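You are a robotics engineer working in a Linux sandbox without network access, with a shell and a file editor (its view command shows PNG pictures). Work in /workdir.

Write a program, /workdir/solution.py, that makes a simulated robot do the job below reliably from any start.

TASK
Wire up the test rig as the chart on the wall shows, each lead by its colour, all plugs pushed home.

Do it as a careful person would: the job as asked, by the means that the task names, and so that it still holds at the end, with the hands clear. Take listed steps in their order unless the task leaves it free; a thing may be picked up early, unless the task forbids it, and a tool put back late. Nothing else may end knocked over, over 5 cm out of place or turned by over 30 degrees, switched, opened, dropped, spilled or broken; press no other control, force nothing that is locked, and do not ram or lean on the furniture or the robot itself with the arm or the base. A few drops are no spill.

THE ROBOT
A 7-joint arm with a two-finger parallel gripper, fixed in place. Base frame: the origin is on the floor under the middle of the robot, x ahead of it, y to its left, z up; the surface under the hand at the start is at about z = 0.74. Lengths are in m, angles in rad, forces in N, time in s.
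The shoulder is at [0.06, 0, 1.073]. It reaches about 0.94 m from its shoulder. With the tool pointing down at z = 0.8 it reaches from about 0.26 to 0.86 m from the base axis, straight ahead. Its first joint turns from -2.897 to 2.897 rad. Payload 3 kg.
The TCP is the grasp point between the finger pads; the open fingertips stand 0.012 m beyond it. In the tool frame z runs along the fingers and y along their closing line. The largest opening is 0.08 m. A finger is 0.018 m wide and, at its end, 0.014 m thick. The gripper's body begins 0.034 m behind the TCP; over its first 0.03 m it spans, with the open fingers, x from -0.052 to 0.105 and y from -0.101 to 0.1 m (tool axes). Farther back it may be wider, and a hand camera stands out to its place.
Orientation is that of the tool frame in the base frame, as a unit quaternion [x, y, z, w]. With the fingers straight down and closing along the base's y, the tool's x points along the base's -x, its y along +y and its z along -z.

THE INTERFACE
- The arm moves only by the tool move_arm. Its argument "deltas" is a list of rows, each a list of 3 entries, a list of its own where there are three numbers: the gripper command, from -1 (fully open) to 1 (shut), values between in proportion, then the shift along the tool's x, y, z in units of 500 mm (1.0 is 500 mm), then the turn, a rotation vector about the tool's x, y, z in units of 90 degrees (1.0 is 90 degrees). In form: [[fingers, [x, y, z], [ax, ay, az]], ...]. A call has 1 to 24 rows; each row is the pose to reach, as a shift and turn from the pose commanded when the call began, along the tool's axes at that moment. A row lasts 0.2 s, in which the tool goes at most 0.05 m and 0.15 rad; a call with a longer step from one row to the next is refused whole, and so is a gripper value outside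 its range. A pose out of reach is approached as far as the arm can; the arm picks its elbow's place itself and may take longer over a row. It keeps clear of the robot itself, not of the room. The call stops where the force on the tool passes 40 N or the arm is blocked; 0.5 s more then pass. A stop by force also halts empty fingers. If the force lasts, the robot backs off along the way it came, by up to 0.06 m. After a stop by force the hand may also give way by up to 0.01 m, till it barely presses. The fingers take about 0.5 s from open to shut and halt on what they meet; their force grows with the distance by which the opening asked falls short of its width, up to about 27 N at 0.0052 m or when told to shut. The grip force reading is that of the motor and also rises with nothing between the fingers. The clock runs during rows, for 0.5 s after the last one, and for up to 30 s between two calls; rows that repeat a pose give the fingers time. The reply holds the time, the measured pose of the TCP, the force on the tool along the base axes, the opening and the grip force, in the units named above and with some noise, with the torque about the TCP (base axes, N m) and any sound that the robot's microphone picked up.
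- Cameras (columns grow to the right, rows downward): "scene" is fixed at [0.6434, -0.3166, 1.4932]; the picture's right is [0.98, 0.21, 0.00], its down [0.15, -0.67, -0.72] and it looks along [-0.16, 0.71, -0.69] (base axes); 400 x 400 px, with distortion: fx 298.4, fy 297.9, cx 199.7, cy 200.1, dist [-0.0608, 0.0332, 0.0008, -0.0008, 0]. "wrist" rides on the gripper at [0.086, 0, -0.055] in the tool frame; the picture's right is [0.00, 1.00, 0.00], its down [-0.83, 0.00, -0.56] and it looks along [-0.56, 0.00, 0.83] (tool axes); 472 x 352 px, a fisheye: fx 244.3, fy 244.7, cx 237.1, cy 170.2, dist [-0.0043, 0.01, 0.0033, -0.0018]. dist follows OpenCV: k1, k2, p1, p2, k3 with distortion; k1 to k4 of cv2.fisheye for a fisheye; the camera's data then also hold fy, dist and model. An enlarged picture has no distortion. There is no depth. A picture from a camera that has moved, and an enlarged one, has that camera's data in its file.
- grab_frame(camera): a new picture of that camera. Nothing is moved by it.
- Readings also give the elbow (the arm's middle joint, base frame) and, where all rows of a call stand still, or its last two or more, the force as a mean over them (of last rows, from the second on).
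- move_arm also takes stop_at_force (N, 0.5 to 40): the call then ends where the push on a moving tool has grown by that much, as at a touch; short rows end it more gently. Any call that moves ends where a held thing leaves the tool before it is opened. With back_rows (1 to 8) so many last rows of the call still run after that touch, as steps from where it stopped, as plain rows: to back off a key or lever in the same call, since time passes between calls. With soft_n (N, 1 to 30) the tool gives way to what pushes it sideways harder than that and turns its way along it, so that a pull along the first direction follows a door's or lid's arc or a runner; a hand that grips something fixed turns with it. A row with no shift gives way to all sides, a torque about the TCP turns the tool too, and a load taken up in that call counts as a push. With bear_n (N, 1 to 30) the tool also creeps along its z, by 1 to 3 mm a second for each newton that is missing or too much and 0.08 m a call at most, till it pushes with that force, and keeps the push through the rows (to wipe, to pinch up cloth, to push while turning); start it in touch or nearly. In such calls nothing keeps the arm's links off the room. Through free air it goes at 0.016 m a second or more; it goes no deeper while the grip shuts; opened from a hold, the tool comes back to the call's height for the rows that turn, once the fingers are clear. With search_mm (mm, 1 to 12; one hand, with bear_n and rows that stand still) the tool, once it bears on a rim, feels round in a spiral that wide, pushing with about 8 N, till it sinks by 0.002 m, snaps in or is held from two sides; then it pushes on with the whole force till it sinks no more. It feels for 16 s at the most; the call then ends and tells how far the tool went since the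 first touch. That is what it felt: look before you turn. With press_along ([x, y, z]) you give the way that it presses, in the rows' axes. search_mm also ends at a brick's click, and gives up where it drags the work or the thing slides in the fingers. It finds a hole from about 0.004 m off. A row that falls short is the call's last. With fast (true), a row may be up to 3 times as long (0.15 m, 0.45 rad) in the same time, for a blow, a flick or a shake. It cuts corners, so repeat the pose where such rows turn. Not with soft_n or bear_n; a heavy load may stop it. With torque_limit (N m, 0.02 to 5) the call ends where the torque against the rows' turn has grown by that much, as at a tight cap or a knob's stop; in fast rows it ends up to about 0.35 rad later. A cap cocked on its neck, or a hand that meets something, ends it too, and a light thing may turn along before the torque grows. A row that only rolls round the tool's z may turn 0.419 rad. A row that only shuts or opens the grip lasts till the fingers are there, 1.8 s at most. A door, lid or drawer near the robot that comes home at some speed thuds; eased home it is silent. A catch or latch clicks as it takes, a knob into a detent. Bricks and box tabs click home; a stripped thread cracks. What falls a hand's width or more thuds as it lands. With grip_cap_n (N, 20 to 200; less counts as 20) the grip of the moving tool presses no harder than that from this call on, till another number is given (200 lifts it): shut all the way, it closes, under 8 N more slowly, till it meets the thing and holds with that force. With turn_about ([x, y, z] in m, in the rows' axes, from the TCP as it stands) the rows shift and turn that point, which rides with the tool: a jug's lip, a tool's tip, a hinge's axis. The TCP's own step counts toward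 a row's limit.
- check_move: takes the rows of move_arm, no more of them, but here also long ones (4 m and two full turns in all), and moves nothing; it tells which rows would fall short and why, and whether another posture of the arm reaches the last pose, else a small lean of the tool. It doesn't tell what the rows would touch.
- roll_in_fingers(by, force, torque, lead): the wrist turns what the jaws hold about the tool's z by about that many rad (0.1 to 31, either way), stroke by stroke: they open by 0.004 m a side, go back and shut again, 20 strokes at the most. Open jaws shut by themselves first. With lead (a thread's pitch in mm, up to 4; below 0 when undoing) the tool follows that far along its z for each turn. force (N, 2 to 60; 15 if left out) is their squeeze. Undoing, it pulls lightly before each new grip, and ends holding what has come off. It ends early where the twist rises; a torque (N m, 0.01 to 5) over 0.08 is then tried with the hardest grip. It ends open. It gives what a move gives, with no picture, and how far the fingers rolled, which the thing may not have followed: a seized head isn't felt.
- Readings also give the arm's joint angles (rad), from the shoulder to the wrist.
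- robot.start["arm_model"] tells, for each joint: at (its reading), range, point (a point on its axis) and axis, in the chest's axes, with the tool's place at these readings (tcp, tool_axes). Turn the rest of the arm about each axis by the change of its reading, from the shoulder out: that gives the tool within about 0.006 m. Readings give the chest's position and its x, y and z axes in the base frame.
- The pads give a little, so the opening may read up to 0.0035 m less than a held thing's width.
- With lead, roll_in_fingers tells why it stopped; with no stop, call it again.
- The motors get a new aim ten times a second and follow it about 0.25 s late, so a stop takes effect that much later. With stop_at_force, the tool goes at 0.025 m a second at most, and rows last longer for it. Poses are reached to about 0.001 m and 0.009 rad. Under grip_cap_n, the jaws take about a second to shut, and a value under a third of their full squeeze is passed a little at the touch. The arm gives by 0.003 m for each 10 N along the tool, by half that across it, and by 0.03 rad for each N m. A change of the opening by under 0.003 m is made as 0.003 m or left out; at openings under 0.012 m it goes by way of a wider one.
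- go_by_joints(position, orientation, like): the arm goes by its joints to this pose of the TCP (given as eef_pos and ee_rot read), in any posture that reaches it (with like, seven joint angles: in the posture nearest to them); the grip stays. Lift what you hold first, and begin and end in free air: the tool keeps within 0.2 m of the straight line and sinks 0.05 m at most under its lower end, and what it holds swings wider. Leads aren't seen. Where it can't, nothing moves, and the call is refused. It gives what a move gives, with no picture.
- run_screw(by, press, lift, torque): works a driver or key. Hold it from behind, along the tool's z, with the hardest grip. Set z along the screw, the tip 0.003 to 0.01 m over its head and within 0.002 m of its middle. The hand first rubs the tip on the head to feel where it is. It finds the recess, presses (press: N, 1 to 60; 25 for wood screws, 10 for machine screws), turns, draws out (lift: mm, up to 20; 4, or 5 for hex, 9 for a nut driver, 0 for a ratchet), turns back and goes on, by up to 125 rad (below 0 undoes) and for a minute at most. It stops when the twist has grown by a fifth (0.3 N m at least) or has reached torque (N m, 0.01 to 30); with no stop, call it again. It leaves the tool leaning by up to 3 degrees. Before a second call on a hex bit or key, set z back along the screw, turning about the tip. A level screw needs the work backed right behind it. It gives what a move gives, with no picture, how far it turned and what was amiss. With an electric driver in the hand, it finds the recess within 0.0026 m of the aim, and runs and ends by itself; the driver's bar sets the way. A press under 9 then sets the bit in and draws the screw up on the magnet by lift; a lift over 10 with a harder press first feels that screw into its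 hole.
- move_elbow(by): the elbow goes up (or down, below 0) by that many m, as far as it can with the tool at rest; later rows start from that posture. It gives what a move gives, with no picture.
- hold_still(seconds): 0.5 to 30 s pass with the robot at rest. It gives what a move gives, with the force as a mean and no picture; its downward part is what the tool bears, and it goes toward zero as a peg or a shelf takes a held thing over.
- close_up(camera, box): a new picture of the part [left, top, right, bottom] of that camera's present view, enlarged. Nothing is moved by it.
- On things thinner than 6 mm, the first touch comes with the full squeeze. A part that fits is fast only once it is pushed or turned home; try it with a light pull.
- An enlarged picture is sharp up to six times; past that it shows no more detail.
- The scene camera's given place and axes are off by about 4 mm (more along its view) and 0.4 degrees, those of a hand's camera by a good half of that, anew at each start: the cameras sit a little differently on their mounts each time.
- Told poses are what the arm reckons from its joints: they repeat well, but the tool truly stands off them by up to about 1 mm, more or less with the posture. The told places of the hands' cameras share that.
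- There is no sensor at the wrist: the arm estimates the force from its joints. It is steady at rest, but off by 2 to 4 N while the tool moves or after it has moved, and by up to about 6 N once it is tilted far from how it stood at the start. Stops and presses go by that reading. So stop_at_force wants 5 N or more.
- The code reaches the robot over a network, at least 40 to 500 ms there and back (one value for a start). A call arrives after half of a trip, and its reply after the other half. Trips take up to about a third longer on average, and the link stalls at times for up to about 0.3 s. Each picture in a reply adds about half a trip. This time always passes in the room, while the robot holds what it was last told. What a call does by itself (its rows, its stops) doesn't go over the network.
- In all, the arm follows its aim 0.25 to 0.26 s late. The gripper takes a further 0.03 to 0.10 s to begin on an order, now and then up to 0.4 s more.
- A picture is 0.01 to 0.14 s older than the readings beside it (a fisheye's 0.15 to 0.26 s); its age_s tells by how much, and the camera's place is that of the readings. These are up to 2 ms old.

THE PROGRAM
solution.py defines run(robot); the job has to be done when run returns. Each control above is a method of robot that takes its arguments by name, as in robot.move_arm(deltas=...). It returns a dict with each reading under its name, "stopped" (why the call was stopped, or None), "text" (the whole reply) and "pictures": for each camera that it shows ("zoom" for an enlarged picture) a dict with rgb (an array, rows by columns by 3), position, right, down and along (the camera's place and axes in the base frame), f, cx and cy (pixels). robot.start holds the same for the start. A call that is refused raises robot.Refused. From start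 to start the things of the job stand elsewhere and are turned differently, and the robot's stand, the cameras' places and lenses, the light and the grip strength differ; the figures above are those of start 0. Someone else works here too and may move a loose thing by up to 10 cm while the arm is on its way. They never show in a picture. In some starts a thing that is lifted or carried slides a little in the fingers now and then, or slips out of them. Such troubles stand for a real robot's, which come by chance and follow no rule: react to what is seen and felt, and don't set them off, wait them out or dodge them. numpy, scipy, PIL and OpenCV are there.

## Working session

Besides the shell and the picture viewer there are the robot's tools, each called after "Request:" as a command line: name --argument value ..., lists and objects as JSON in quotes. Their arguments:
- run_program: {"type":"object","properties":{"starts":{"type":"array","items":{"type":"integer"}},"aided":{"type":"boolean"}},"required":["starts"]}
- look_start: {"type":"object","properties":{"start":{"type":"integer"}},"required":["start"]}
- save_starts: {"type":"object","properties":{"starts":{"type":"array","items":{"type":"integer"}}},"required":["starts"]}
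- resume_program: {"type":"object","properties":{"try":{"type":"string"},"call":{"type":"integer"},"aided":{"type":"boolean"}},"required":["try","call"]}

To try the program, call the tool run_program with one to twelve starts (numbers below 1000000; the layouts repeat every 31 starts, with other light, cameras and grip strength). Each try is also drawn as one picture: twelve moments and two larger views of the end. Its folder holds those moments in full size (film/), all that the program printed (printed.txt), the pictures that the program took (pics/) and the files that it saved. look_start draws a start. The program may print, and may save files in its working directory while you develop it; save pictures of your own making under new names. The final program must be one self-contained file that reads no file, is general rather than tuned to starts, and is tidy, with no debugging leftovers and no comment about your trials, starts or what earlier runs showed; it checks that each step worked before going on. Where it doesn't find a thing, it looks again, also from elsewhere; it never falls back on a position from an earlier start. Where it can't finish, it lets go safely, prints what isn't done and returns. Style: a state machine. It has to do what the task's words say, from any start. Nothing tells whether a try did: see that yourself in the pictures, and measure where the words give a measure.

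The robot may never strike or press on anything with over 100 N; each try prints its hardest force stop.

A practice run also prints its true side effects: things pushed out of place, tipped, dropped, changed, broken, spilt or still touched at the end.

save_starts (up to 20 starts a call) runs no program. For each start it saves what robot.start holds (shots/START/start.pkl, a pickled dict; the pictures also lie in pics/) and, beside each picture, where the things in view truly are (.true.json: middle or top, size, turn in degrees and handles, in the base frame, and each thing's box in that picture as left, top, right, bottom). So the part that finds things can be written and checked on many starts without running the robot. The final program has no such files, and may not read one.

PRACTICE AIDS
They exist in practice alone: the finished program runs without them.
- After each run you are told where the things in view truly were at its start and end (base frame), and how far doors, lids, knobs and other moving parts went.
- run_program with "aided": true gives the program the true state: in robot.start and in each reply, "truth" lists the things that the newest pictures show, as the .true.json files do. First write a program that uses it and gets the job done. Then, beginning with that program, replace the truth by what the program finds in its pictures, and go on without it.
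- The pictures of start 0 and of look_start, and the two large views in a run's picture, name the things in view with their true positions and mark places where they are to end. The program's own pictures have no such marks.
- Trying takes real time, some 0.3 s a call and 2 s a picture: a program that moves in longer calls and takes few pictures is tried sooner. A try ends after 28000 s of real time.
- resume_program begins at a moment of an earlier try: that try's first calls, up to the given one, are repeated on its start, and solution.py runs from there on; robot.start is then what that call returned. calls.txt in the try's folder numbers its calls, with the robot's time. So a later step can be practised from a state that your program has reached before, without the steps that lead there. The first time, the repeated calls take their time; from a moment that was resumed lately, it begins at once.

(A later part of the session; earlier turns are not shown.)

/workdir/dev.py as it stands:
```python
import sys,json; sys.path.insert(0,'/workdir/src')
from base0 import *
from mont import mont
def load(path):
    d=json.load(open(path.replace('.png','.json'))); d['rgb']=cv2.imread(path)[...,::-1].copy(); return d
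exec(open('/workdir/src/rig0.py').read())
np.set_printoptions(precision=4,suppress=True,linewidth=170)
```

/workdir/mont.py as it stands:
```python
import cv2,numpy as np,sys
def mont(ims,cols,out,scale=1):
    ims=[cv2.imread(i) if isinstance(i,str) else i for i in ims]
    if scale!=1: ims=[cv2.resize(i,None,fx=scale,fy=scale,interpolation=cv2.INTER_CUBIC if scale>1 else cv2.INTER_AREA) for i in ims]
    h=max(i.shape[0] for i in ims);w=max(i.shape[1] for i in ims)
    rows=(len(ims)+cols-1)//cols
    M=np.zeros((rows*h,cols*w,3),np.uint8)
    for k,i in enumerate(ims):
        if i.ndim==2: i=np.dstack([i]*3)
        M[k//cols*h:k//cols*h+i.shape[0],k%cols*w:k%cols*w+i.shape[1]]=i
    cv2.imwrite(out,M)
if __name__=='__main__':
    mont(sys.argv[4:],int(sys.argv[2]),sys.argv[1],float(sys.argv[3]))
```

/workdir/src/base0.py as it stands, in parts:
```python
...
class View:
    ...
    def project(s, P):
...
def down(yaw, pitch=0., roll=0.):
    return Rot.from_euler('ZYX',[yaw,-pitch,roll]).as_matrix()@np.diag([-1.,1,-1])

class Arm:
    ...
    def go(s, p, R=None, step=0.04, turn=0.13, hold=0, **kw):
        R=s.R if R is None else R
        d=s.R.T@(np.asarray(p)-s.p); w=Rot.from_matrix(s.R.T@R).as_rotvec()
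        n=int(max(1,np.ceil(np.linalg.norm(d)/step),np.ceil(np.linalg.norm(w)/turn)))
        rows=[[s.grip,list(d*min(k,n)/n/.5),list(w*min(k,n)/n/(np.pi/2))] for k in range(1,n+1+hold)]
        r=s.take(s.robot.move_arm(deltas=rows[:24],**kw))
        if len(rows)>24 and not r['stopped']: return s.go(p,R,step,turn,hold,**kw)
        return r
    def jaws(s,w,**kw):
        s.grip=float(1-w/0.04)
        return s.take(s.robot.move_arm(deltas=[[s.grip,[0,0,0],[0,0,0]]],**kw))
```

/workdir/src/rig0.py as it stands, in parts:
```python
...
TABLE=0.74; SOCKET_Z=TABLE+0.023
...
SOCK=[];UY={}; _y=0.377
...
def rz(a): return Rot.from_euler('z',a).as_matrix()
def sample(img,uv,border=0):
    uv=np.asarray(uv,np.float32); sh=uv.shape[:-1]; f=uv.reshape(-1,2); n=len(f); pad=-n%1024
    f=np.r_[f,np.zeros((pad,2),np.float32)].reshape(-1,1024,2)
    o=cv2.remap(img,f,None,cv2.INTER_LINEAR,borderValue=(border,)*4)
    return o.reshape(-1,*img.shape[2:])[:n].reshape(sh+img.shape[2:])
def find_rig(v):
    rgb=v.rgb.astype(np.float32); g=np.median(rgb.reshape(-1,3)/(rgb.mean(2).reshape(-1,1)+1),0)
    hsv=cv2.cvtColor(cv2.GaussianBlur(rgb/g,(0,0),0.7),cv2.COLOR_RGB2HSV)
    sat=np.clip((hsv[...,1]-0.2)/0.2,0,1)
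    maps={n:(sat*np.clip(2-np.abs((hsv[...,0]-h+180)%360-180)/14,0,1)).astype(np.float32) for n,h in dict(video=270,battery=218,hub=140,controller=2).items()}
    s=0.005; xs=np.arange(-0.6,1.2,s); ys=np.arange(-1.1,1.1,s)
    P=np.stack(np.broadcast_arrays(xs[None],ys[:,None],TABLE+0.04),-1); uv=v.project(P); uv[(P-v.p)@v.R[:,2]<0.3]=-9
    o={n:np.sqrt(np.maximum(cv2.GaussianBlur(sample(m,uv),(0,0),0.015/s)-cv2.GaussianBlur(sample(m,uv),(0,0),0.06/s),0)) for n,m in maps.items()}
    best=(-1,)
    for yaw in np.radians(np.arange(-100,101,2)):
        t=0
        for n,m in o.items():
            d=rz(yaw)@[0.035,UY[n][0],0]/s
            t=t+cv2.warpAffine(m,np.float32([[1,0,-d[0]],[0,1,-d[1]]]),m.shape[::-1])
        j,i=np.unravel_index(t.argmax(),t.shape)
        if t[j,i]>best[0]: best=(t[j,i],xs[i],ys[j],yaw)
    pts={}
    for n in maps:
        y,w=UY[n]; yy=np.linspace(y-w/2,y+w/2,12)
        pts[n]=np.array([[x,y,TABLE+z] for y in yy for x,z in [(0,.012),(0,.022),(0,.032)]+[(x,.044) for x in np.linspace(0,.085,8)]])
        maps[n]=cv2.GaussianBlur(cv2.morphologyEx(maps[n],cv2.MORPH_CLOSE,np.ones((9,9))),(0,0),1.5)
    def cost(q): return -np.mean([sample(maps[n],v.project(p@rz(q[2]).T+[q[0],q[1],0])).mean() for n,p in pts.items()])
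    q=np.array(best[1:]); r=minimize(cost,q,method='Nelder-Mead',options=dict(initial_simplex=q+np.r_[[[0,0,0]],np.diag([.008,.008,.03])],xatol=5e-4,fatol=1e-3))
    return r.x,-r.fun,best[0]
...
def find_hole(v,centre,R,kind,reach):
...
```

View /workdir/v/a.png

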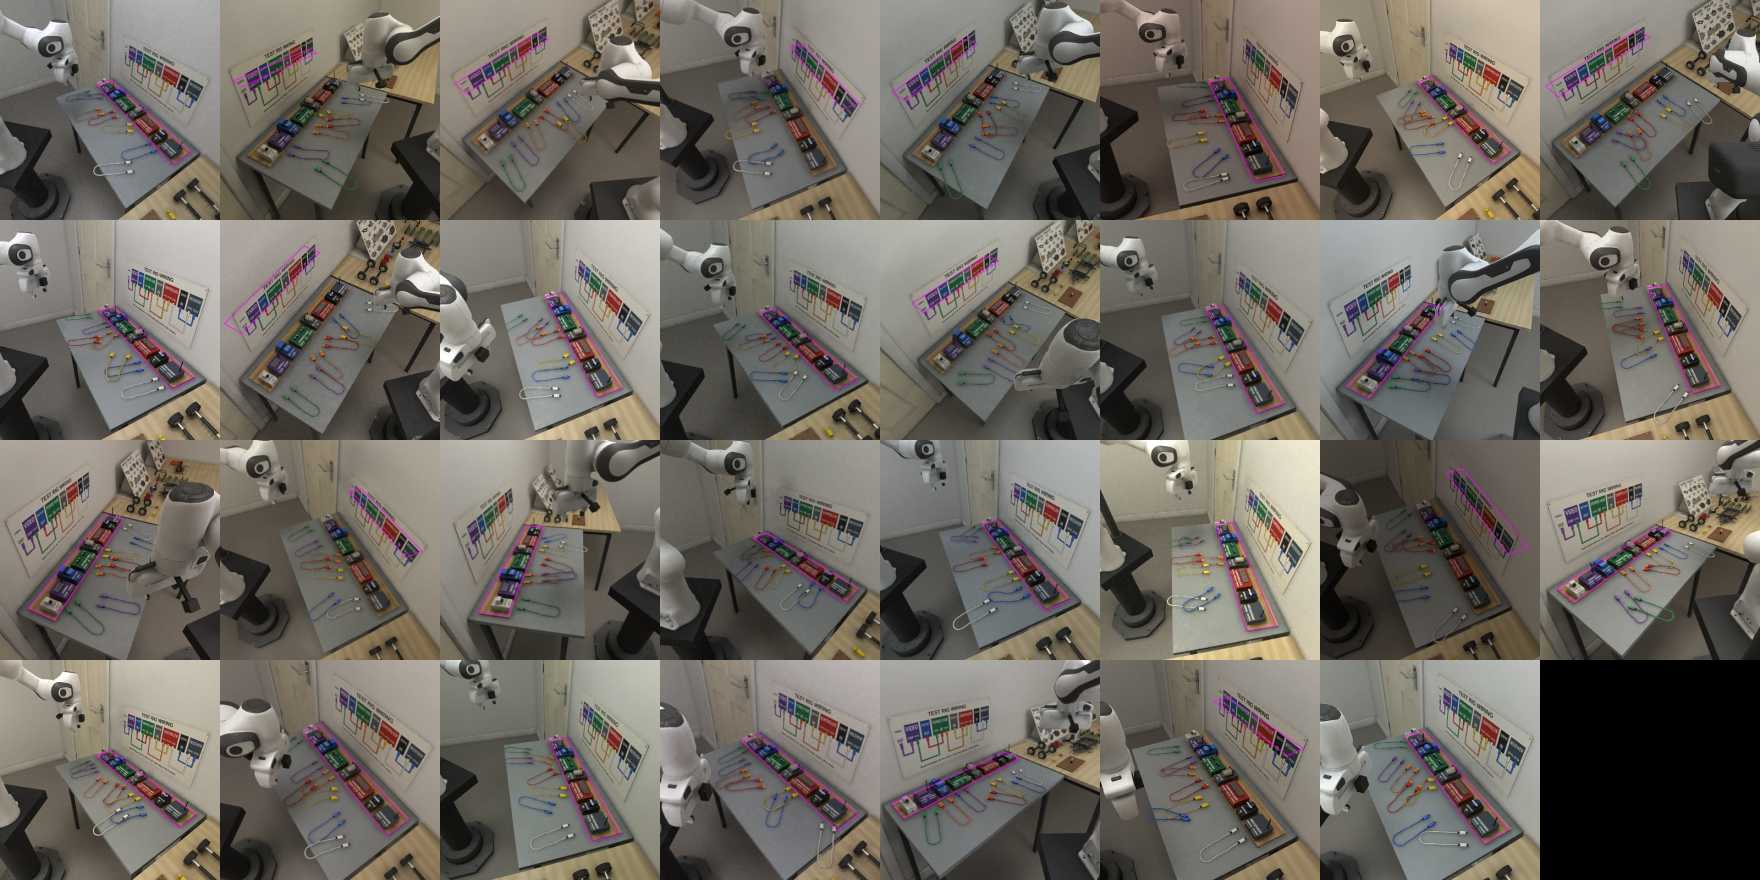

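```bash
cd /workdir; python3 - <<'E'
s=open('src/rig0.py').read()
s=s.replace("        j,i=np.unravel_index(t.argmax(),t.shape)\n","        t=t*(np.hypot(P[...,0]-.06,P[...,1])<0.9)\n        j,i=np.unravel_index(t.argmax(),t.shape)\n")
s+='''
def fit_rig(obs,q0):
    def res(x):
        R=rz(x[3]); dR=Rot.from_rotvec(x[7:10]).as_matrix(); out=[]
        for k,p,C,d in obs:
            P=x[:3]+R[:,1]*SOCK[k][0]; q=(C@dR).T@(P-p-C@x[4:7])
            out.append((q-d*(q@d))/0.0002)
        return np.r_[np.ravel(out),x[4:7]/0.002,x[7:10]/0.004,(x[2]-SOCKET_Z)/0.001,(x[3]-q0[3])/0.03]
    r=least_squares(res,q0,loss='soft_l1',f_scale=2,x_scale=0.001); return r.x,r.fun[:-8].reshape(-1,3)*0.2
'''
open('src/rig0.py','w').write(s)
E
cat > src/cal0.py <<'E'
class Job0:
    def __init__(s,robot):
        s.robot=robot; s.a=a=Arm(robot); s.log=[]
        s.fish=View(robot.start['pictures']['wrist']); s.mp=a.R.T@(s.fish.p-a.p); s.mR=a.R.T@s.fish.R
        q,sc,_=find_rig(View(robot.start['pictures']['scene'])); s.x=np.r_[q[:2],SOCKET_Z,q[2],np.zeros(6)]; s.q=q; s.obs=[]
    def sock(s,k): return s.x[:3]+rz(s.x[3])[:,1]*SOCK[k][0]
    def zoom(s,P,r,tag=''):
        a=s.a; s.fish.p=a.p+a.R@s.mp; s.fish.R=a.R@s.mR; u=s.fish.project(P); h=max(30,r/np.linalg.norm(P-s.fish.p)*244)
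        pic=s.robot.close_up(camera='wrist',box=[int(max(0,u[0]-h)),int(max(0,u[1]-h)),int(min(472,u[0]+h)),int(min(352,u[1]+h))])['pictures']['zoom']
        s.log.append((tag,{k:v for k,v in a.r.items() if k!='pictures'},pic)); v=View(pic); v.p0,v.R0=v.p,v.R
        v.p=v.p+v.R@s.x[4:7]; v.R=v.R@Rot.from_rotvec(s.x[7:]).as_matrix(); return v
    def look(s,ks,yaw,pitch,dist,elev,reach):
        P=np.mean([s.sock(k) for k in ks],0); R=down(s.x[3]+yaw,pitch); cam=P+rz(s.x[3]+yaw)@[-np.cos(elev),0,np.sin(elev)]*dist
        p=cam-R@s.mp; assert p[2]>0.80,p
        s.a.go(p,R,hold=1); v=s.zoom(P,reach+0.01+np.linalg.norm(s.sock(ks[0])-P))
        for k in ks:
            h,sc=find_hole(v,s.sock(k),rz(s.x[3]),SOCK[k][1],reach)
            if h is None or sc<0.15: print('miss',k,sc); continue
            d=v.R.T@(h-v.p); s.obs.append((k,v.p0,v.R0,d/np.linalg.norm(d))); s.sc.append(sc)
        s.x,s.res=fit_rig(s.obs,s.x)
    def calibrate(s):
        s.sc=[]
        s.look([4],0,0.4,0.2,0.65,0.03); s.look([5,6],0,0.4,0.2,0.65,0.008); s.look([8,9,10],0,0.4,0.2,0.65,0.01)
        s.look([12,13],-0.3,0.4,0.2,0.65,0.01)
        for yaw,pitch,dist,elev in [(-0.8,0,.18,.7),(0,0,.17,.75),(0,0,.28,.45),(0,-.3,.2,.8),(0,.6,.13,.6),(0.8,0,.18,.7)]: s.look([5,6],yaw,pitch,dist,elev,0.008)
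        s.look([1,2],0.3,0.4,0.2,0.65,0.01); s.look([0],0.3,0.4,0.2,0.65,0.01)
        np.set_printoptions(precision=4,suppress=True,linewidth=170)
        print('coarse',s.q,'fit',s.x,'rms',np.sqrt((s.res**2).sum(1).mean()),'max',np.abs(s.res).max(),'min score',min(s.sc))
E
cat > exp/e3.py <<'E'
def run(robot):
    j=Job0(robot); j.calibrate()
    pickle.dump((j.x,j.obs,j.res,j.log),open('log.pkl','wb'))
E
cat src/base0.py src/rig0.py src/cal0.py exp/e3.py > solution.py
```

```text
(no output)
```

Request:
run_program --starts '[0,14,16,45]'

```text
start 0: the program ran to its end; ended at 25 s after 24 calls; force stops 0; side effects: none; picture: runs/006_start0/film.png
truly, at the start (base frame, m): green lead middle [0.204, 0.539, 0.744]; green plug middle [0.272, 0.622, 0.745], turned -53.0 degrees; green plug middle [0.303, 0.58, 0.746], turned -53.0 degrees; purple lead middle [0.277, 0.557, 0.742]; purple plug middle [0.37, 0.611, 0.745], turned -74.0 degrees; purple plug middle [0.385, 0.561, 0.745], turned -74.0 degrees; orange lead middle [0.333, 0.367, 0.742]; orange plug middle [0.404, 0.447, 0.745], turned -56.0 degrees; orange plug middle [0.433, 0.404, 0.745], turned -56.0 degrees; red lead middle [0.431, 0.357, 0.742]; red plug middle [0.499, 0.442, 0.745], turned -60.0 degrees; red plug middle [0.525, 0.397, 0.745], turned -60.0 degrees; yellow lead middle [0.525, 0.31, 0.742]; yellow plug middle [0.621, 0.356, 0.745], turned -79.0 degrees; yellow plug middle [0.631, 0.305, 0.745], turned -79.0 degrees; blue lead middle [0.67, 0.165, 0.742]
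truly, at the end (base frame, m): green lead middle [0.204, 0.539, 0.744]; green plug middle [0.272, 0.622, 0.745], turned -53.0 degrees; green plug middle [0.303, 0.58, 0.746], turned -53.0 degrees; purple lead middle [0.277, 0.557, 0.742]; purple plug middle [0.37, 0.611, 0.745], turned -74.0 degrees; purple plug middle [0.385, 0.561, 0.745], turned -74.0 degrees; orange lead middle [0.333, 0.367, 0.742]; orange plug middle [0.404, 0.447, 0.745], turned -56.0 degrees; orange plug middle [0.433, 0.404, 0.745], turned -56.0 degrees; red lead middle [0.431, 0.357, 0.742]; red plug middle [0.499, 0.442, 0.745], turned -60.0 degrees; red plug middle [0.525, 0.397, 0.745], turned -60.0 degrees; yellow lead middle [0.525, 0.31, 0.742]; yellow plug middle [0.621, 0.356, 0.745], turned -79.0 degrees; yellow plug middle [0.631, 0.305, 0.745], turned -79.0 degrees; blue lead middle [0.67, 0.165, 0.742]
coarse [0.5923 0.4267 0.7588] fit [ 0.591   0.4271  0.7635  0.7841 -0.0014 -0.0042 -0.0049  0.003  -0.0044  0.0007] rms 0.3850712756799643 max 0.6723689614491737 min score 0.22510117

start 14: the program ran to its end; ended at 28 s after 24 calls; force stops 0; side effects: none; picture: runs/006_start14/film.png
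truly, at the start (base frame, m): green lead middle [0.625, 0.086, 0.742]; green plug middle [0.715, 0.142, 0.745], turned -69.0 degrees; green plug middle [0.733, 0.093, 0.745], turned -69.0 degrees; purple lead middle [0.553, 0.007, 0.743]; purple plug middle [0.646, 0.059, 0.745], turned -75.0 degrees; purple plug middle [0.661, 0.007, 0.746], turned -77.0 degrees; orange lead middle [0.642, -0.035, 0.744]; orange plug middle [0.748, -0.036, 0.745], turned -104.0 degrees; orange plug middle [0.737, -0.086, 0.745], turned -105.0 degrees; red lead middle [0.577, -0.089, 0.742]; red plug middle [0.683, -0.088, 0.745], turned -103.0 degrees; red plug middle [0.671, -0.139, 0.745], turned -103.0 degrees; yellow lead middle [0.57, -0.233, 0.742]; yellow plug middle [0.676, -0.239, 0.745], turned -108.0 degrees; yellow plug middle [0.66, -0.289, 0.745], turned -108.0 degrees; blue lead middle [0.488, -0.303, 0.742]
truly, at the end (base frame, m): green lead middle [0.625, 0.086, 0.742]; green plug middle [0.715, 0.142, 0.745], turned -69.0 degrees; green plug middle [0.733, 0.093, 0.745], turned -69.0 degrees; purple lead middle [0.553, 0.007, 0.743]; purple plug middle [0.646, 0.059, 0.745], turned -75.0 degrees; purple plug middle [0.661, 0.007, 0.746], turned -77.0 degrees; orange lead middle [0.642, -0.035, 0.744]; orange plug middle [0.748, -0.036, 0.745], turned -104.0 degrees; orange plug middle [0.737, -0.086, 0.745], turned -105.0 degrees; red lead middle [0.577, -0.089, 0.742]; yellow lead middle [0.57, -0.233, 0.742]; blue lead middle [0.488, -0.303, 0.742]
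coarse [ 0.7779 -0.1565 -0.0071] fit [ 0.7693 -0.1657  0.7619  0.0016 -0.0002 -0.0016  0.0038 -0.0013  0.0002 -0.002 ] rms 0.3374527498291819 max 0.5224507863437339 min score 0.24467337

start 16: the program crashed; ended at 27 s after 24 calls; force stops 0; side effects: none; picture: runs/006_start16/film.png
truly, at the start (base frame, m): green lead middle [0.326, 0.579, 0.742]; green plug middle [0.408, 0.648, 0.745], turned -64.0 degrees; green plug middle [0.431, 0.602, 0.745], turned -64.0 degrees; purple lead middle [0.336, 0.417, 0.742]; purple plug middle [0.378, 0.516, 0.745], turned -37.0 degrees; purple plug middle [0.419, 0.484, 0.745], turned -37.0 degrees; orange lead middle [0.521, 0.359, 0.742]; orange plug middle [0.545, 0.452, 0.745], turned -12.0 degrees; orange plug middle [0.596, 0.442, 0.745], turned -12.0 degrees; red lead middle [0.531, 0.281, 0.742]; red plug middle [0.576, 0.377, 0.745], turned -39.0 degrees; red plug middle [0.617, 0.345, 0.745], turned -39.0 degrees; yellow lead middle [0.623, 0.277, 0.742]; yellow plug middle [0.651, 0.382, 0.745], turned -34.0 degrees; yellow plug middle [0.693, 0.352, 0.745], turned -35.0 degrees; blue lead middle [0.632, 0.108, 0.742]
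truly, at the end (base frame, m): green lead middle [0.326, 0.579, 0.742]; green plug middle [0.408, 0.648, 0.745], turned -64.0 degrees; green plug middle [0.431, 0.602, 0.745], turned -64.0 degrees; purple lead middle [0.336, 0.417, 0.742]; purple plug middle [0.378, 0.516, 0.745], turned -37.0 degrees; purple plug middle [0.419, 0.484, 0.745], turned -37.0 degrees; red lead middle [0.531, 0.281, 0.742]; yellow lead middle [0.623, 0.277, 0.742]; yellow plug middle [0.693, 0.352, 0.745], turned -35.0 degrees; blue plug middle [0.696, 0.193, 0.745], turned -52.0 degrees; blue plug middle [0.729, 0.152, 0.745], turned -52.0 degrees; white lead middle [0.757, 0.11, 0.742]; white plug middle [0.84, 0.178, 0.745], turned -65.0 degrees; white plug middle [0.862, 0.131, 0.745], turned -65.0 degrees
miss 4 0.08271724
miss 5 -0.016704114
miss 6 -0.028064184
miss 8 -0.022804974
miss 9 -0.027255392
miss 10 -0.012527648
miss 12 -0.010775685
miss 13 -0.009685577
miss 5 -0.009689388
miss 6 -0.01155634
miss 5 -0.08902797
miss 6 -0.10544127
miss 5 0.04070475
miss 6 0.0227697
miss 5 -0.089325696
miss 6 -0.11165192
miss 5 -0.019020751
miss 6 -0.019977223
miss 5 -0.015637074
miss 6 -0.040024076
miss 1 -0.0105945775
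miss 2 -0.017288255
miss 0 -0.008810238
solution.py:146: RuntimeWarning: Mean of empty slice.
  print('coarse',s.q,'fit',s.x,'rms',np.sqrt((s.res**2).sum(1).mean()),'max',np.abs(s.res).max(),'min score',min(s.sc))
  ret = ret.dtype.type(ret / rcount)
Traceback (most recent call last):
  File "solution.py", line 148, in run
    j=Job0(robot); j.calibrate()
                   ~~~~~~~~~~~^^
  File "solution.py", line 146, in calibrate
    print('coarse',s.q,'fit',s.x,'rms',np.sqrt((s.res**2).sum(1).mean()),'max',np.abs(s.res).max(),'min score',min(s.sc))
                                                                               ~~~~~~~~~~~~~~~~~^^
ValueError: zero-size array to reduction operation maximum which has no identity

start 45: the program ran to its end; ended at 29 s after 24 calls; force stops 0; side effects: none; picture: runs/006_start45/film.png
truly, at the start (base frame, m): green lead middle [0.625, 0.086, 0.742]; green plug middle [0.715, 0.142, 0.745], turned -69.0 degrees; green plug middle [0.733, 0.094, 0.745], turned -69.0 degrees; purple lead middle [0.553, 0.007, 0.743]; purple plug middle [0.646, 0.059, 0.745], turned -75.0 degrees; purple plug middle [0.661, 0.008, 0.746], turned -77.0 degrees; orange lead middle [0.642, -0.034, 0.744]; orange plug middle [0.748, -0.035, 0.745], turned -104.0 degrees; orange plug middle [0.737, -0.086, 0.745], turned -105.0 degrees; red lead middle [0.577, -0.089, 0.742]; red plug middle [0.683, -0.088, 0.745], turned -103.0 degrees; red plug middle [0.671, -0.138, 0.745], turned -103.0 degrees; yellow lead middle [0.57, -0.233, 0.742]; yellow plug middle [0.676, -0.239, 0.745], turned -108.0 degrees; yellow plug middle [0.66, -0.289, 0.745], turned -108.0 degrees; blue lead middle [0.488, -0.303, 0.742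]
truly, at the end (base frame, m): green lead middle [0.625, 0.086, 0.742]; green plug middle [0.715, 0.142, 0.745], turned -69.0 degrees; green plug middle [0.733, 0.094, 0.745], turned -69.0 degrees; purple lead middle [0.553, 0.007, 0.743]; purple plug middle [0.646, 0.059, 0.745], turned -75.0 degrees; purple plug middle [0.661, 0.008, 0.746], turned -77.0 degrees; orange lead middle [0.642, -0.034, 0.744]; orange plug middle [0.748, -0.035, 0.745], turned -104.0 degrees; orange plug middle [0.737, -0.086, 0.745], turned -105.0 degrees; red lead middle [0.577, -0.089, 0.742]; red plug middle [0.683, -0.088, 0.745], turned -103.0 degrees; red plug middle [0.671, -0.138, 0.745], turned -103.0 degrees; yellow lead middle [0.57, -0.233, 0.742]; yellow plug middle [0.676, -0.239, 0.745], turned -108.0 degrees; yellow plug middle [0.66, -0.289, 0.745], turned -108.0 degrees; blue lead middle [0.488, -0.303, 0.742]
miss 4 -0.0042771986
miss 5 -0.017875789
miss 6 -0.027042931
miss 8 -0.030697031
miss 9 0.00082767435
coarse [ 0.784  -0.1625 -0.0364] fit [ 0.7688 -0.1649  0.7629  0.0009 -0.0021 -0.0021  0.006   0.0002  0.0028 -0.0009] rms 0.2966709285588714 max 0.5259273194651443 min score 0.22638337
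```

```bash
cd /workdir; python3 - <<'E'
from dev import *
# wrist distance from the shoulder against pitch, for the farthest socket
def wrist_dist(p,R):
    S=np.array([.06,0,1.073]); z=R[:,2]; q=p-0.2068*z-S; al=q@z; r=np.linalg.norm(q-al*z); return np.hypot(al,r-0.088)
for name,(X,Y) in dict(s14=(0.709,0.165+.355),s16=(0.735,0.13+.355),s26=(0.732,.055+.355),s0=(.68,.07+.355)).items():
    print(name,[round(wrist_dist(np.array([.06+X-0.013,-Y,0.763])-0.007*down(0,np.radians(p))[:,2],down(0,np.radians(p))),4) for p in range(0,50,5)])
print(np.hypot(.316,.0825)+np.hypot(.384,.0825))
ims=[]
for s in (16,45):
    d=f'runs/006_start{s}/pics/'
    import glob
    ims+=[sorted(glob.glob(d+'*zoom.png'))[0]]
mont(ims,2,'v/a.png')
E
```

```text
s14 [np.float64(0.7867), np.float64(0.7731), np.float64(0.7604), np.float64(0.7487), np.float64(0.7383), np.float64(0.7291), np.float64(0.7211), np.float64(0.7145), np.float64(0.7091), np.float64(0.7049)]
s16 [np.float64(0.7877), np.float64(0.7735), np.float64(0.7604), np.float64(0.7483), np.float64(0.7375), np.float64(0.7279), np.float64(0.7197), np.float64(0.7129), np.float64(0.7074), np.float64(0.7032)]
s26 [np.float64(0.7459), np.float64(0.7312), np.float64(0.7175), np.float64(0.705), np.float64(0.6938), np.float64(0.684), np.float64(0.6757), np.float64(0.669), np.float64(0.6636), np.float64(0.6597)]
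s0 [np.float64(0.7094), np.float64(0.6952), np.float64(0.682), np.float64(0.67), np.float64(0.6593), np.float64(0.6499), np.float64(0.642), np.float64(0.6355), np.float64(0.6304), np.float64(0.6266)]
0.7193542034041307
```

View /workdir/v/a.png

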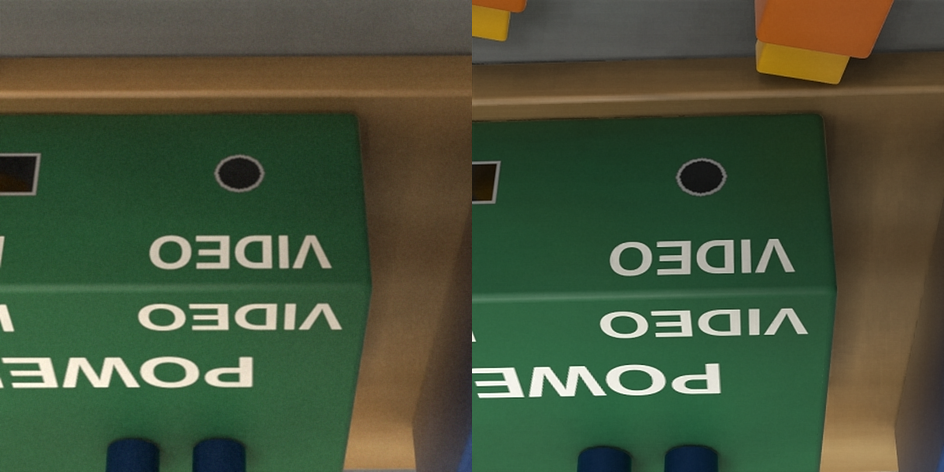

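```bash
cd /workdir; python3 - <<'E'
s=open('src/rig0.py').read()
s=s.replace("np.linspace(0,.085,8)","np.linspace(0,.08,8)")
a=s.index("    pts={}"); b=s.index("    q=np.array(best[1:])")
s=s[:a]+'''    pts={n:np.array([[x,UY[n][0]+k*UY[n][1]/2,TABLE+z] for k in (-1,1) for x in (0,.085) for z in (.01,.044)]) for n in maps}
    def cost(q):
        t=0
        for n,p in pts.items():
            uv=cv2.convexHull(v.project(p@rz(q[2]).T+[q[0],q[1],0]).astype(np.float32))[:,0]
            lo=np.floor(uv.min(0))-2; g=np.stack(np.meshgrid(*[np.arange(l,h+3) for l,h in zip(lo,uv.max(0))]),-1)
            e=np.roll(uv,-1,0)-uv; nn=np.c_[-e[:,1],e[:,0]]/np.linalg.norm(e,axis=1,keepdims=True)
            m=np.clip((g@nn.T-(uv*nn).sum(1)).min(-1)/2+.5,0,1)
            t+=(m*sample(maps[n],g)).sum()/m.sum()
        return -t/4
'''+s[b:]
open('src/rig0.py','w').write(s)
E
python3 - <<'E'
from dev import *
def wrist_dist(p,R):
    S=np.array([.06,0,1.073]); z=R[:,2]; q=p-0.2068*z-S; al=q@z; r=np.linalg.norm(q-al*z); return np.hypot(al,r-0.088)
for s in range(31):
    d=pickle.load(open(f'shots/{s}/start.pkl','rb')); v=View(d['pictures']['scene']); q,sc,b=find_rig(v)
    yaw=np.round(q[2]/(np.pi/4))*np.pi/4
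    R=rz(yaw);O=np.r_[q[:2],0]
    T=json.load(open(f'shots/{s}/pics/000_scene.true.json'))['things']
    pl=np.array([np.r_[((t['centre']-O)@R)[:2],(t['yaw']+90-np.degrees(yaw)+90)%180-90] for t in T if 'plug' in t['name']])
    need=[next((p for p in range(0,70) if wrist_dist(O+R@[-0.014,y,.763]-.007*down(yaw,np.radians(p))[:,2],down(yaw,np.radians(p)))<0.716),99) for y in (.355,-.315,-.355)]
    print(s,q[:2],round(np.degrees(q[2]),1),round(sc,2),(([.06,0,0]-O)@R)[:2],need,pl.min(0),pl.max(0))
E
```

```text
0 [0.5824 0.4332] 43.9 0.65 [-0.6757  0.0631] [0, 0, 0] [ -0.1263  -0.125  -34.    ] [-0.0245  0.353  -8.    ]
1 [0.498  0.5258] 44.5 0.69 [-0.6815 -0.0621] [0, 0, 0] [ -0.2042  -0.0359 -31.    ] [-0.0367  0.3254 33.    ]
2 [0.6205 0.4663] 43.9 0.65 [-0.726   0.0666] [0, 4, 11] [ -0.1808  -0.0557 -28.    ] [-0.0415  0.3657  5.    ]
3 [0.531  0.4084] 44.2 0.63 [-0.6218  0.0443] [0, 0, 0] [ -0.1728  -0.088  -16.    ] [-0.02   0.226 16.   ]
4 [0.5623 0.5275] 44.4 0.68 [-0.7281 -0.0178] [3, 0, 0] [ -0.1278  -0.1324 -37.    ] [-0.0288  0.3888 27.    ]
5 [0.6144 0.3921] 44.3 0.6 [-0.6693  0.1147] [0, 0, 4] [ -0.1418  -0.125  -17.    ] [-0.0117  0.3919  7.    ]
6 [0.5854 0.4375] 44.3 0.67 [-0.6809  0.0622] [0, 0, 0] [ -0.1315  -0.0842 -15.    ] [-0.0282  0.3309 37.    ]
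7 [0.5922 0.4344] 44.7 0.68 [-0.6835  0.0691] [0, 0, 0] [ -0.2097  -0.1543 -24.    ] [-0.0323  0.2551 23.    ]
8 [0.5089 0.5082] 44.6 0.63 [-0.6768 -0.0419] [0, 0, 0] [ -0.1563  -0.1529 -17.    ] [-0.0262  0.3746 46.    ]
9 [0.5184 0.4975] 44.3 0.66 [-0.6759 -0.0277] [0, 0, 0] [ -0.1413  -0.1175 -29.    ] [-0.072   0.3796 24.    ]
10 [0.5882 0.5152] 44.2 0.64 [-0.7378  0.0092] [2, 0, 5] [-0.216  -0.1994  5.    ] [-0.0364  0.2525 34.    ]
11 [0.5488 0.545 ] 44.2 0.64 [-0.731  -0.0398] [8, 0, 0] [-0.183  -0.1275 -1.    ] [-0.0366  0.3357 32.    ]
12 [0.5647 0.538 ] 44.8 0.66 [-0.7372 -0.0235] [7, 0, 0] [ -0.1602  -0.1027 -14.    ] [-0.0436  0.3788 38.    ]
13 [0.5114 0.511 ] 44.5 0.62 [-0.6805 -0.0421] [0, 0, 0] [-0.153  -0.1361 -3.    ] [-0.0278  0.2987 34.    ]
14 [ 0.7734 -0.1652] -0.5 0.69 [-0.7134  0.1652] [0, 21, 36] [ -0.1274  -0.1238 -18.    ] [-0.0254  0.3072 21.    ]
15 [0.4791 0.5442] 43.9 0.65 [-0.6812 -0.0885] [2, 0, 0] [ -0.2117  -0.0743 -32.    ] [-0.0476  0.2997  8.    ]
16 [0.6778 0.4291] 44.4 0.68 [-0.7403  0.1334] [0, 23, 37] [ -0.1505  -0.0653 -19.    ] [-0.036   0.3455 33.    ]
17 [0.5791 0.4374] 43.8 0.63 [-0.6763  0.0578] [0, 0, 0] [ -0.1149  -0.1303 -27.    ] [-0.0201  0.3548 16.    ]
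18 [0.6    0.4141] 43.9 0.64 [-0.6746  0.089 ] [0, 0, 0] [ -0.1118  -0.1274 -18.    ] [-0.0177  0.3626 15.    ]
19 [0.5413 0.421 ] 43.8 0.66 [-0.638   0.0427] [0, 0, 0] [ -0.1953  -0.0846 -25.    ] [-0.0341  0.2696 26.    ]
20 [0.5881 0.4372] 44.5 0.61 [-0.6826  0.0643] [0, 0, 0] [ -0.1445  -0.2044 -30.    ] [-0.0313  0.379  30.    ]
21 [0.621  0.4072] 43.9 0.6 [-0.6846  0.1088] [0, 0, 7] [ -0.213   -0.0666 -12.    ] [-0.0341  0.2594 31.    ]
22 [0.6175 0.3957] 44.5 0.68 [-0.674   0.1144] [0, 0, 5] [ -0.1267  -0.1104 -24.    ] [-0.0185  0.3867 27.    ]
23 [0.5051 0.4602] 44.0 0.68 [-0.6402 -0.0106] [0, 0, 0] [ -0.2251  -0.1202 -15.    ] [-0.0448  0.28   39.    ]
24 [0.6159 0.4048] 44.0 0.66 [-0.6793  0.1069] [0, 0, 5] [ -0.1369  -0.1696 -10.    ] [-0.0464  0.3332 31.    ]
25 [0.5833 0.5106] 44.0 0.66 [-0.7311  0.009 ] [0, 0, 3] [ -0.1519  -0.1239 -36.    ] [-0.0437  0.3689 16.    ]
26 [0.6179 0.467 ] 43.6 0.61 [-0.7247  0.0643] [0, 3, 10] [ -0.1625  -0.1408 -33.    ] [-0.0253  0.3224 22.    ]
27 [0.5933 0.4208] 44.1 0.64 [-0.6746  0.0796] [0, 0, 0] [ -0.1379  -0.146  -33.    ] [-0.0198  0.3589 12.    ]
28 [0.5323 0.4963] 43.7 0.69 [-0.685 -0.017] [0, 0, 0] [ -0.1695  -0.1018 -26.    ] [-0.0309  0.3302 29.    ]
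29 [ 0.7677 -0.0528] -1.0 0.65 [-0.7077  0.0528] [0, 0, 3] [ -0.1077  -0.1452 -24.    ] [-0.0287  0.3228 10.    ]
30 [0.5825 0.5204] 43.7 0.66 [-0.7374  0.0015] [3, 0, 3] [ -0.1406  -0.0727 -25.    ] [-0.0296  0.3275 36.    ]
```

```bash
cd /workdir; cat > exp/e4.py <<'E'
def run(robot):
    j=Job0(robot); a=j.a; j.x=np.array([0.591,0.4271,0.7635,0.7854,-0.0014,-0.0042,-0.0049,0.003,-0.0044,0.0007]); Z=rz(j.x[3])
    np.set_printoptions(precision=2,suppress=True,linewidth=170)
    def fine(p,R,n=3):
        for i in range(n):
            a.go(p,R)
            if np.linalg.norm(a.p-p)<0.00025: break
    def truth(name): return [t for t in robot.grab_frame(camera='wrist')['truth'] if t['name']==name+' plug']
    for name,near,k,w,L in [('red',[0.499,0.442],3,.018,.032),('red',None,5,.018,.032),('yellow',[0.621,0.356],7,.018,.032),('purple',[0.37,0.611],0,.011,.034),('white',[0.666,0.058],12,.012,.03)]:
        if near is None: near=other
        a.go(np.r_[near[:2],0.82],down(j.x[3])); a.jaws(w+0.012)
        T=truth(name); t=min(T,key=lambda t:np.linalg.norm(np.array(t['centre'][:2])-near[:2])); print(t); L=t['size'][2]
        yaw=np.radians((t['yaw']+90-45+90)%180-90+45); R=down(yaw); c=np.array(t['centre']); u=rz(yaw)[:,0]; hz=t['size'][1]/2
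        g=c+u*(0.010-L/2); g[2]=0.7535
        a.go(g+[0,0,0.025],R); j.zoom(c,0.03,'pre'); fine(g,R); j.zoom(c,0.025,'open'); r=a.jaws(0); print('grip',r['grip_width'],r['grasp_force'],r['ft_force'],(a.p-g)*1e3)
        tip=R.T@(np.r_[(c+u*L/2)[:2],0.74+hz]-a.p); tip[1]=0; j.zoom(c,0.022,'shut')
        a.go(g+[0,0,0.025],R); R=down(j.x[3]); S=j.sock(k); a.go(S-R@tip+Z@[-0.03,0,0.015],R,step=0.025)
        fine(S-R@tip+Z@[-0.012,0,0],R); v=j.zoom(S-Z[:,0]*.02,0.025,'held'); h,sc=find_hole(v,S,Z,SOCK[k][1],0.004); print('hole',(h-S)@Z*1e3,sc)
        S=h.copy(); S[2]=0.763
        fine(S-R@tip+Z@[-0.002,0,0],R); f0=np.array(a.r['ft_force']); j.zoom(S-Z[:,0]*.01,0.022,'front')
        for i in range(18):
            print(' ',(a.p+a.R@tip-S)@Z*1e3,(a.r['ft_force']-f0)@Z,a.r['stopped'],[l for l in a.r['text'].split('\n') if 'sound' in l or 'heard' in l or 'click' in l])
            if ((a.r['ft_force']-f0)@Z)[0]<-26: break
            a.go(a.p+Z[:,0]*0.0012,a.R)
        j.zoom(S-Z[:,0]*.01,0.022,'in'); a.go(a.p-Z[:,0]*0.003,a.R); a.jaws(w+0.008); a.go(a.p+[0,0,0.04],a.R); j.zoom(S-Z[:,0]*.01,0.025,'after')
        T=truth(name); print([((t['centre']-S)@Z*1e3,t['yaw'],t['tilt']) for t in T]); other=max((t['centre'] for t in T),key=lambda c:np.linalg.norm(c-S))
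    pickle.dump((j.x,j.log),open('log.pkl','wb'))
    print('.'*1500)
E
cat src/base0.py src/rig0.py src/cal0.py exp/e4.py > solution.py
```

```text
(no output)
```

Request:
run_program --starts '[0]' --aided true

```text
start 0: the program crashed; ended at 131 s after 174 calls; force stops 0; side effects: none; picture: runs/007_start0/film.png
truly, at the start (base frame, m): green lead middle [0.204, 0.539, 0.744]; green plug middle [0.272, 0.622, 0.745], turned -53.0 degrees; green plug middle [0.303, 0.58, 0.746], turned -53.0 degrees; purple lead middle [0.277, 0.557, 0.742]; purple plug middle [0.37, 0.611, 0.745], turned -74.0 degrees; purple plug middle [0.385, 0.561, 0.745], turned -74.0 degrees; orange lead middle [0.333, 0.367, 0.742]; orange plug middle [0.404, 0.447, 0.745], turned -56.0 degrees; orange plug middle [0.433, 0.404, 0.745], turned -56.0 degrees; red lead middle [0.431, 0.357, 0.742]; red plug middle [0.499, 0.442, 0.745], turned -60.0 degrees; red plug middle [0.525, 0.397, 0.745], turned -60.0 degrees; yellow lead middle [0.525, 0.31, 0.742]; yellow plug middle [0.621, 0.356, 0.745], turned -79.0 degrees; yellow plug middle [0.631, 0.305, 0.745], turned -79.0 degrees; blue lead middle [0.67, 0.165, 0.742]
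truly, at the end (base frame, m): purple lead middle [0.271, 0.568, 0.746]; purple plug middle [0.335, 0.673, 0.763], turned -45.0 degrees; orange lead middle [0.333, 0.367, 0.742]; orange plug middle [0.404, 0.447, 0.745], turned -56.0 degrees; orange plug middle [0.433, 0.404, 0.745], turned -56.0 degrees; red lead middle [0.431, 0.434, 0.754]; red plug middle [0.457, 0.549, 0.763], turned -45.0 degrees; red plug middle [0.535, 0.472, 0.763], turned -45.0 degrees; yellow lead middle [0.53, 0.307, 0.747]; yellow plug middle [0.611, 0.395, 0.763], turned -45.0 degrees; yellow plug middle [0.631, 0.305, 0.745], turned -69.0 degrees; blue lead middle [0.67, 0.165, 0.742]; blue plug middle [0.744, 0.24, 0.745], turned -57.0 degrees; blue plug middle [0.773, 0.197, 0.745], turned -58.0 degrees; white lead middle [0.56, 0.05, 0.742]; white plug middle [0.651, 0.106, 0.745], turned -73.0 degrees
 0.85  3.6 ] None []
  [ 0.66 -1.33  0.21] [-8.13  1.34  3.8 ] None []
  [ 2.01 -1.58  0.11] [-9.48  1.27  3.7 ] None []
  [ 2.85 -1.58  0.21] [-9.4   2.47  4.9 ] None []
  [ 2.84 -1.58  0.17] [-11.67   2.62   5.6 ] None []
  [ 4.25 -1.58  0.07] [-10.89   1.56   4.5 ] None []
  [ 6.25 -1.58  0.31] [-10.68   0.64   4.  ] None ['heard: snap']
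  [ 6.4  -1.59  0.35] [-16.4    0.42   4.6 ] None []
  [ 6.4  -1.59  0.35] [-16.83   0.57   5.1 ] None []
  [ 6.58 -1.59  0.35] [-21.14  -0.07   5.4 ] None []
  [ 6.65 -1.52  0.25] [-24.32   0.99   5.9 ] None []
  [ 7.01 -1.66 -0.41] [-30.19   0.78   6.6 ] None []
[(array([-8.56, -0.61,  0.  ]), -45.0, 91), (array([-58.05, -78.39, -18.  ]), -69.0, 90)]
{'name': 'purple plug', 'centre': [0.37, 0.611, 0.745], 'size': [0.011, 0.011, 0.034], 'yaw': -74.0, 'tilt': 90, 'foot_top_z': [0.74, 0.751]}
grip 0.0101 27.0 [-0.6, 1.4, 1.4] [ 0.03  0.43 -0.2 ]
hole [0.   0.59 0.5 ] 0.28864238
  [-2.29  0.41 -0.35] [0. 0. 0.] None []
  [-1.23 -0.51 -0.35] [-0.49  0.78  0.5 ] None []
  [-0.11 -1.11 -0.59] [-1.13 -1.84 -0.1 ] None []
  [ 0.99 -1.28 -0.67] [-2.19 -3.04 -0.4 ] None []
  [ 1.84 -0.99 -0.67] [-4.17 -3.18  2.3 ] None []
  [ 2.12 -0.99 -0.57] [-4.31 -3.61  0.4 ] None []
  [ 2.49 -1.07 -0.73] [-6.43 -4.17  2.1 ] None []
  [ 3.68 -0.99 -0.77] [-8.49 -3.39  2.3 ] None []
  [ 4.39 -1.01 -0.67] [-12.16  -4.38   3.  ] None []
  [ 4.44 -1.08 -0.61] [-13.22  -4.17   3.2 ] None []
  [ 5.   -1.09 -0.63] [-17.75  -5.59   5.4 ] None []
  [ 5.05 -1.03 -0.69] [-19.3   -6.01   5.8 ] None []
  [ 8.47 -1.13 -0.81] [-13.86  -4.1    6.4 ] None ['heard: snap']
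  [ 8.94 -1.08 -0.89] [-17.47  -6.01   5.7 ] None []
  [ 8.94 -1.08 -0.89] [-18.46  -6.15   5.7 ] None []
  [ 8.98 -1.11 -0.9 ] [-22.84  -7.57   7.2 ] None []
  [ 8.98 -1.11 -0.9 ] [-25.1   -7.28   7.8 ] None []
  [ 9.1  -1.12 -0.96] [-29.49  -8.7    9.1 ] None []
[(array([-7.14, -0.7 ,  0.  ]), -45.0, 92), (array([ -52.4 , -113.83,  -18.  ]), -76.0, 90)]
Traceback (most recent call last):
  File "solution.py", line 162, in run
    T=truth(name); t=min(T,key=lambda t:np.linalg.norm(np.array(t['centre'][:2])-near[:2])); print(t); L=t['size'][2]
                     ~~~^^^^^^^^^^^^^^^^^^^^^^^^^^^^^^^^^^^^^^^^^^^^^^^^^^^^^^^^^^^^^^^^^^^
ValueError: min() iterable argument is empty
```

```bash
cd /workdir; rm v/a.png; d=$(ls -d runs/* | tail -1); grep -v '^\.\.\.' $d/printed.txt | cut -c1-200; python3 mont.py v/a.png 7 0.55 $d/pics/*zoom.png
```

```text
{'name': 'red plug', 'centre': [0.499, 0.442, 0.745], 'size': [0.018, 0.011, 0.032], 'yaw': -60.0, 'tilt': 90, 'foot_top_z': [0.74, 0.751]}
grip 0.0172 26.7 [-0.8, 0.7, 1.7] [-0.3 -0.7 -0.4]
hole [0.   0.39 0.4 ] 0.062722385
  [-1.68  0.32 -0.01] [0. 0. 0.] None []
  [-0.69 -0.24  0.29] [-0.49 -0.35  0.2 ] None []
  [0.16 0.18 0.19] [-2.12  0.71  0.3 ] None []
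  [0.22 0.14 0.15] [-4.74  1.48  1.1 ] None []
  [0.55 0.06 0.09] [-7.78  0.99  2.5 ] None []
  [ 1.32 -0.75 -0.02] [-9.83 -0.64  3.4 ] None []
  [ 1.46 -0.89 -0.02] [-11.46  -1.13   3.8 ] None []
  [ 2.16 -1.03  0.33] [-14.    -1.98   3.7 ] None []
  [ 3.22 -1.    0.03] [-14.42  -1.41   3.8 ] None []
  [ 4.13 -0.94  0.12] [-16.83  -2.83   3.8 ] None []
  [ 4.11 -0.94  0.07] [-20.51  -3.11   5.2 ] None []
  [ 4.17 -1.    0.03] [-22.91  -2.55   5.9 ] None []
  [ 7.95 -1.07 -0.07] [-15.7   -2.97   2.6 ] None ['heard: snap']
  [ 8.   -1.11 -0.13] [-20.86  -3.89   4.7 ] None []
  [ 8.   -1.05 -0.13] [-23.48  -3.25   5.6 ] None []
  [ 8.27 -1.1  -0.38] [-26.87  -4.67   6.3 ] None []
[(array([-7.85,  0.27,  0.  ]), -45.0, 90), (array([ -65.83, -155.3 ,  -18.  ]), -87.0, 90)]
{'name': 'red plug', 'centre': [0.526, 0.399, 0.745], 'size': [0.018, 0.011, 0.032], 'yaw': -87.0, 'tilt': 90, 'foot_top_z': [0.74, 0.751]}
grip 0.0172 27.0 [-1.5, 0.9, 1.7] [-0.41 -0.49  0.2 ]
hole [0.   0.23 0.44] 0.09576661
  [-2.2  -0.02 -0.07] [0. 0. 0.] None []
  [-1.02  0.05 -0.33] [-0.28 -0.42 -0.8 ] None []
  [-0.53 -0.27 -0.23] [-2.12 -0.57  0.9 ] None []
  [ 0.11 -0.1  -0.33] [-3.11 -1.7   1.6 ] None []
  [ 0.25 -0.24 -0.33] [-5.3  -1.77  2.2 ] None []
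  [ 0.81 -0.68 -0.35] [-8.49 -2.26  3.3 ] None []
  [ 1.23 -0.94 -0.27] [-10.18  -1.41   3.7 ] None []
  [ 2.   -0.74 -0.19] [-11.6  -1.7   4.3] None []
  [ 2.54 -0.75 -0.25] [-13.93  -1.63   5.3 ] None []
  [ 4.17 -0.82 -0.15] [-13.01  -1.41   4.5 ] None []
  [ 6.03 -0.95 -0.29] [-9.83 -1.06  3.9 ] None ['heard: snap']
  [ 6.29 -0.96 -0.35] [-13.86  -0.99   5.7 ] None []
  [ 7.21 -0.89 -0.25] [-16.33  -2.33   5.7 ] None []
  [ 7.28 -0.96 -0.25] [-18.24  -2.26   6.  ] None []
  [ 7.26 -0.91 -0.29] [-20.86  -1.48   6.9 ] None []
  [ 7.55 -1.05 -0.49] [-24.32  -1.98   7.7 ] None []
  [ 7.92 -1.05 -1.13] [-29.06  -2.9    7.8 ] None []
[(array([ -8.56, 109.72,   0.  ]), -45.0, 90), (array([-7.85,  0.12,  0.  ]), -45.0, 90)]
{'name': 'yellow plug', 'centre': [0.621, 0.356, 0.745], 'size': [0.018, 0.011, 0.032], 'yaw': -79.0, 'tilt': 90, 'foot_top_z': [0.74, 0.751]}
grip 0.0172 26.7 [-1.0, 1.3, 0.9] [-0.31  0.44 -0.8 ]
hole [-0.    0.76 -0.7 ] 0.1074683
  [-1.65 -0.12  0.47] [0. 0. 0.] None []
  [-1.09 -0.5   0.37] [ 1.27  1.98 -0.9 ] None []
  [-0.23 -0.56  0.19] [-1.34  1.34  2.6 ] None []
  [-0.3  -0.63  0.19] [-3.61  1.48  2.8 ] None []
  [ 0.32 -1.12  0.25] [-6.08  0.85  3.6 ] None []
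  [ 0.66 -1.33  0.21] [-8.13  1.34  3.8 ] None []
  [ 2.01 -1.58  0.11] [-9.48  1.27  3.7 ] None []
  [ 2.85 -1.58  0.21] [-9.4   2.47  4.9 ] None []
  [ 2.84 -1.58  0.17] [-11.67   2.62   5.6 ] None []
  [ 4.25 -1.58  0.07] [-10.89   1.56   4.5 ] None []
  [ 6.25 -1.58  0.31] [-10.68   0.64   4.  ] None ['heard: snap']
  [ 6.4  -1.59  0.35] [-16.4    0.42   4.6 ] None []
  [ 6.4  -1.59  0.35] [-16.83   0.57   5.1 ] None []
  [ 6.58 -1.59  0.35] [-21.14  -0.07   5.4 ] None []
  [ 6.65 -1.52  0.25] [-24.32   0.99   5.9 ] None []
  [ 7.01 -1.66 -0.41] [-30.19   0.78   6.6 ] None []
[(array([-8.56, -0.61,  0.  ]), -45.0, 91), (array([-58.05, -78.39, -18.  ]), -69.0, 90)]
{'name': 'purple plug', 'centre': [0.37, 0.611, 0.745], 'size': [0.011, 0.011, 0.034], 'yaw': -74.0, 'tilt': 90, 'foot_top_z': [0.74, 0.751]}
grip 0.0101 27.0 [-0.6, 1.4, 1.4] [ 0.03  0.43 -0.2 ]
hole [0.   0.59 0.5 ] 0.28864238
  [-2.29  0.41 -0.35] [0. 0. 0.] None []
  [-1.23 -0.51 -0.35] [-0.49  0.78  0.5 ] None []
  [-0.11 -1.11 -0.59] [-1.13 -1.84 -0.1 ] None []
  [ 0.99 -1.28 -0.67] [-2.19 -3.04 -0.4 ] None []
  [ 1.84 -0.99 -0.67] [-4.17 -3.18  2.3 ] None []
  [ 2.12 -0.99 -0.57] [-4.31 -3.61  0.4 ] None []
  [ 2.49 -1.07 -0.73] [-6.43 -4.17  2.1 ] None []
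  [ 3.68 -0.99 -0.77] [-8.49 -3.39  2.3 ] None []
  [ 4.39 -1.01 -0.67] [-12.16  -4.38   3.  ] None []
  [ 4.44 -1.08 -0.61] [-13.22  -4.17   3.2 ] None []
  [ 5.   -1.09 -0.63] [-17.75  -5.59   5.4 ] None []
  [ 5.05 -1.03 -0.69] [-19.3   -6.01   5.8 ] None []
  [ 8.47 -1.13 -0.81] [-13.86  -4.1    6.4 ] None ['heard: snap']
  [ 8.94 -1.08 -0.89] [-17.47  -6.01   5.7 ] None []
  [ 8.94 -1.08 -0.89] [-18.46  -6.15   5.7 ] None []
  [ 8.98 -1.11 -0.9 ] [-22.84  -7.57   7.2 ] None []
  [ 8.98 -1.11 -0.9 ] [-25.1   -7.28   7.8 ] None []
  [ 9.1  -1.12 -0.96] [-29.49  -8.7    9.1 ] None []
[(array([-7.14, -0.7 ,  0.  ]), -45.0, 92), (array([ -52.4 , -113.83,  -18.  ]), -76.0, 90)]
Traceback (most recent call last):
  File "solution.py", line 162, in run
    T=truth(name); t=min(T,key=lambda t:np.linalg.norm(np.array(t['centre'][:2])-near[:2])); print(t); L=t['size'][2]
                     ~~~^^^^^^^^^^^^^^^^^^^^^^^^^^^^^^^^^^^^^^^^^^^^^^^^^^^^^^^^^^^^^^^^^^^
ValueError: min() iterable argument is empty
```

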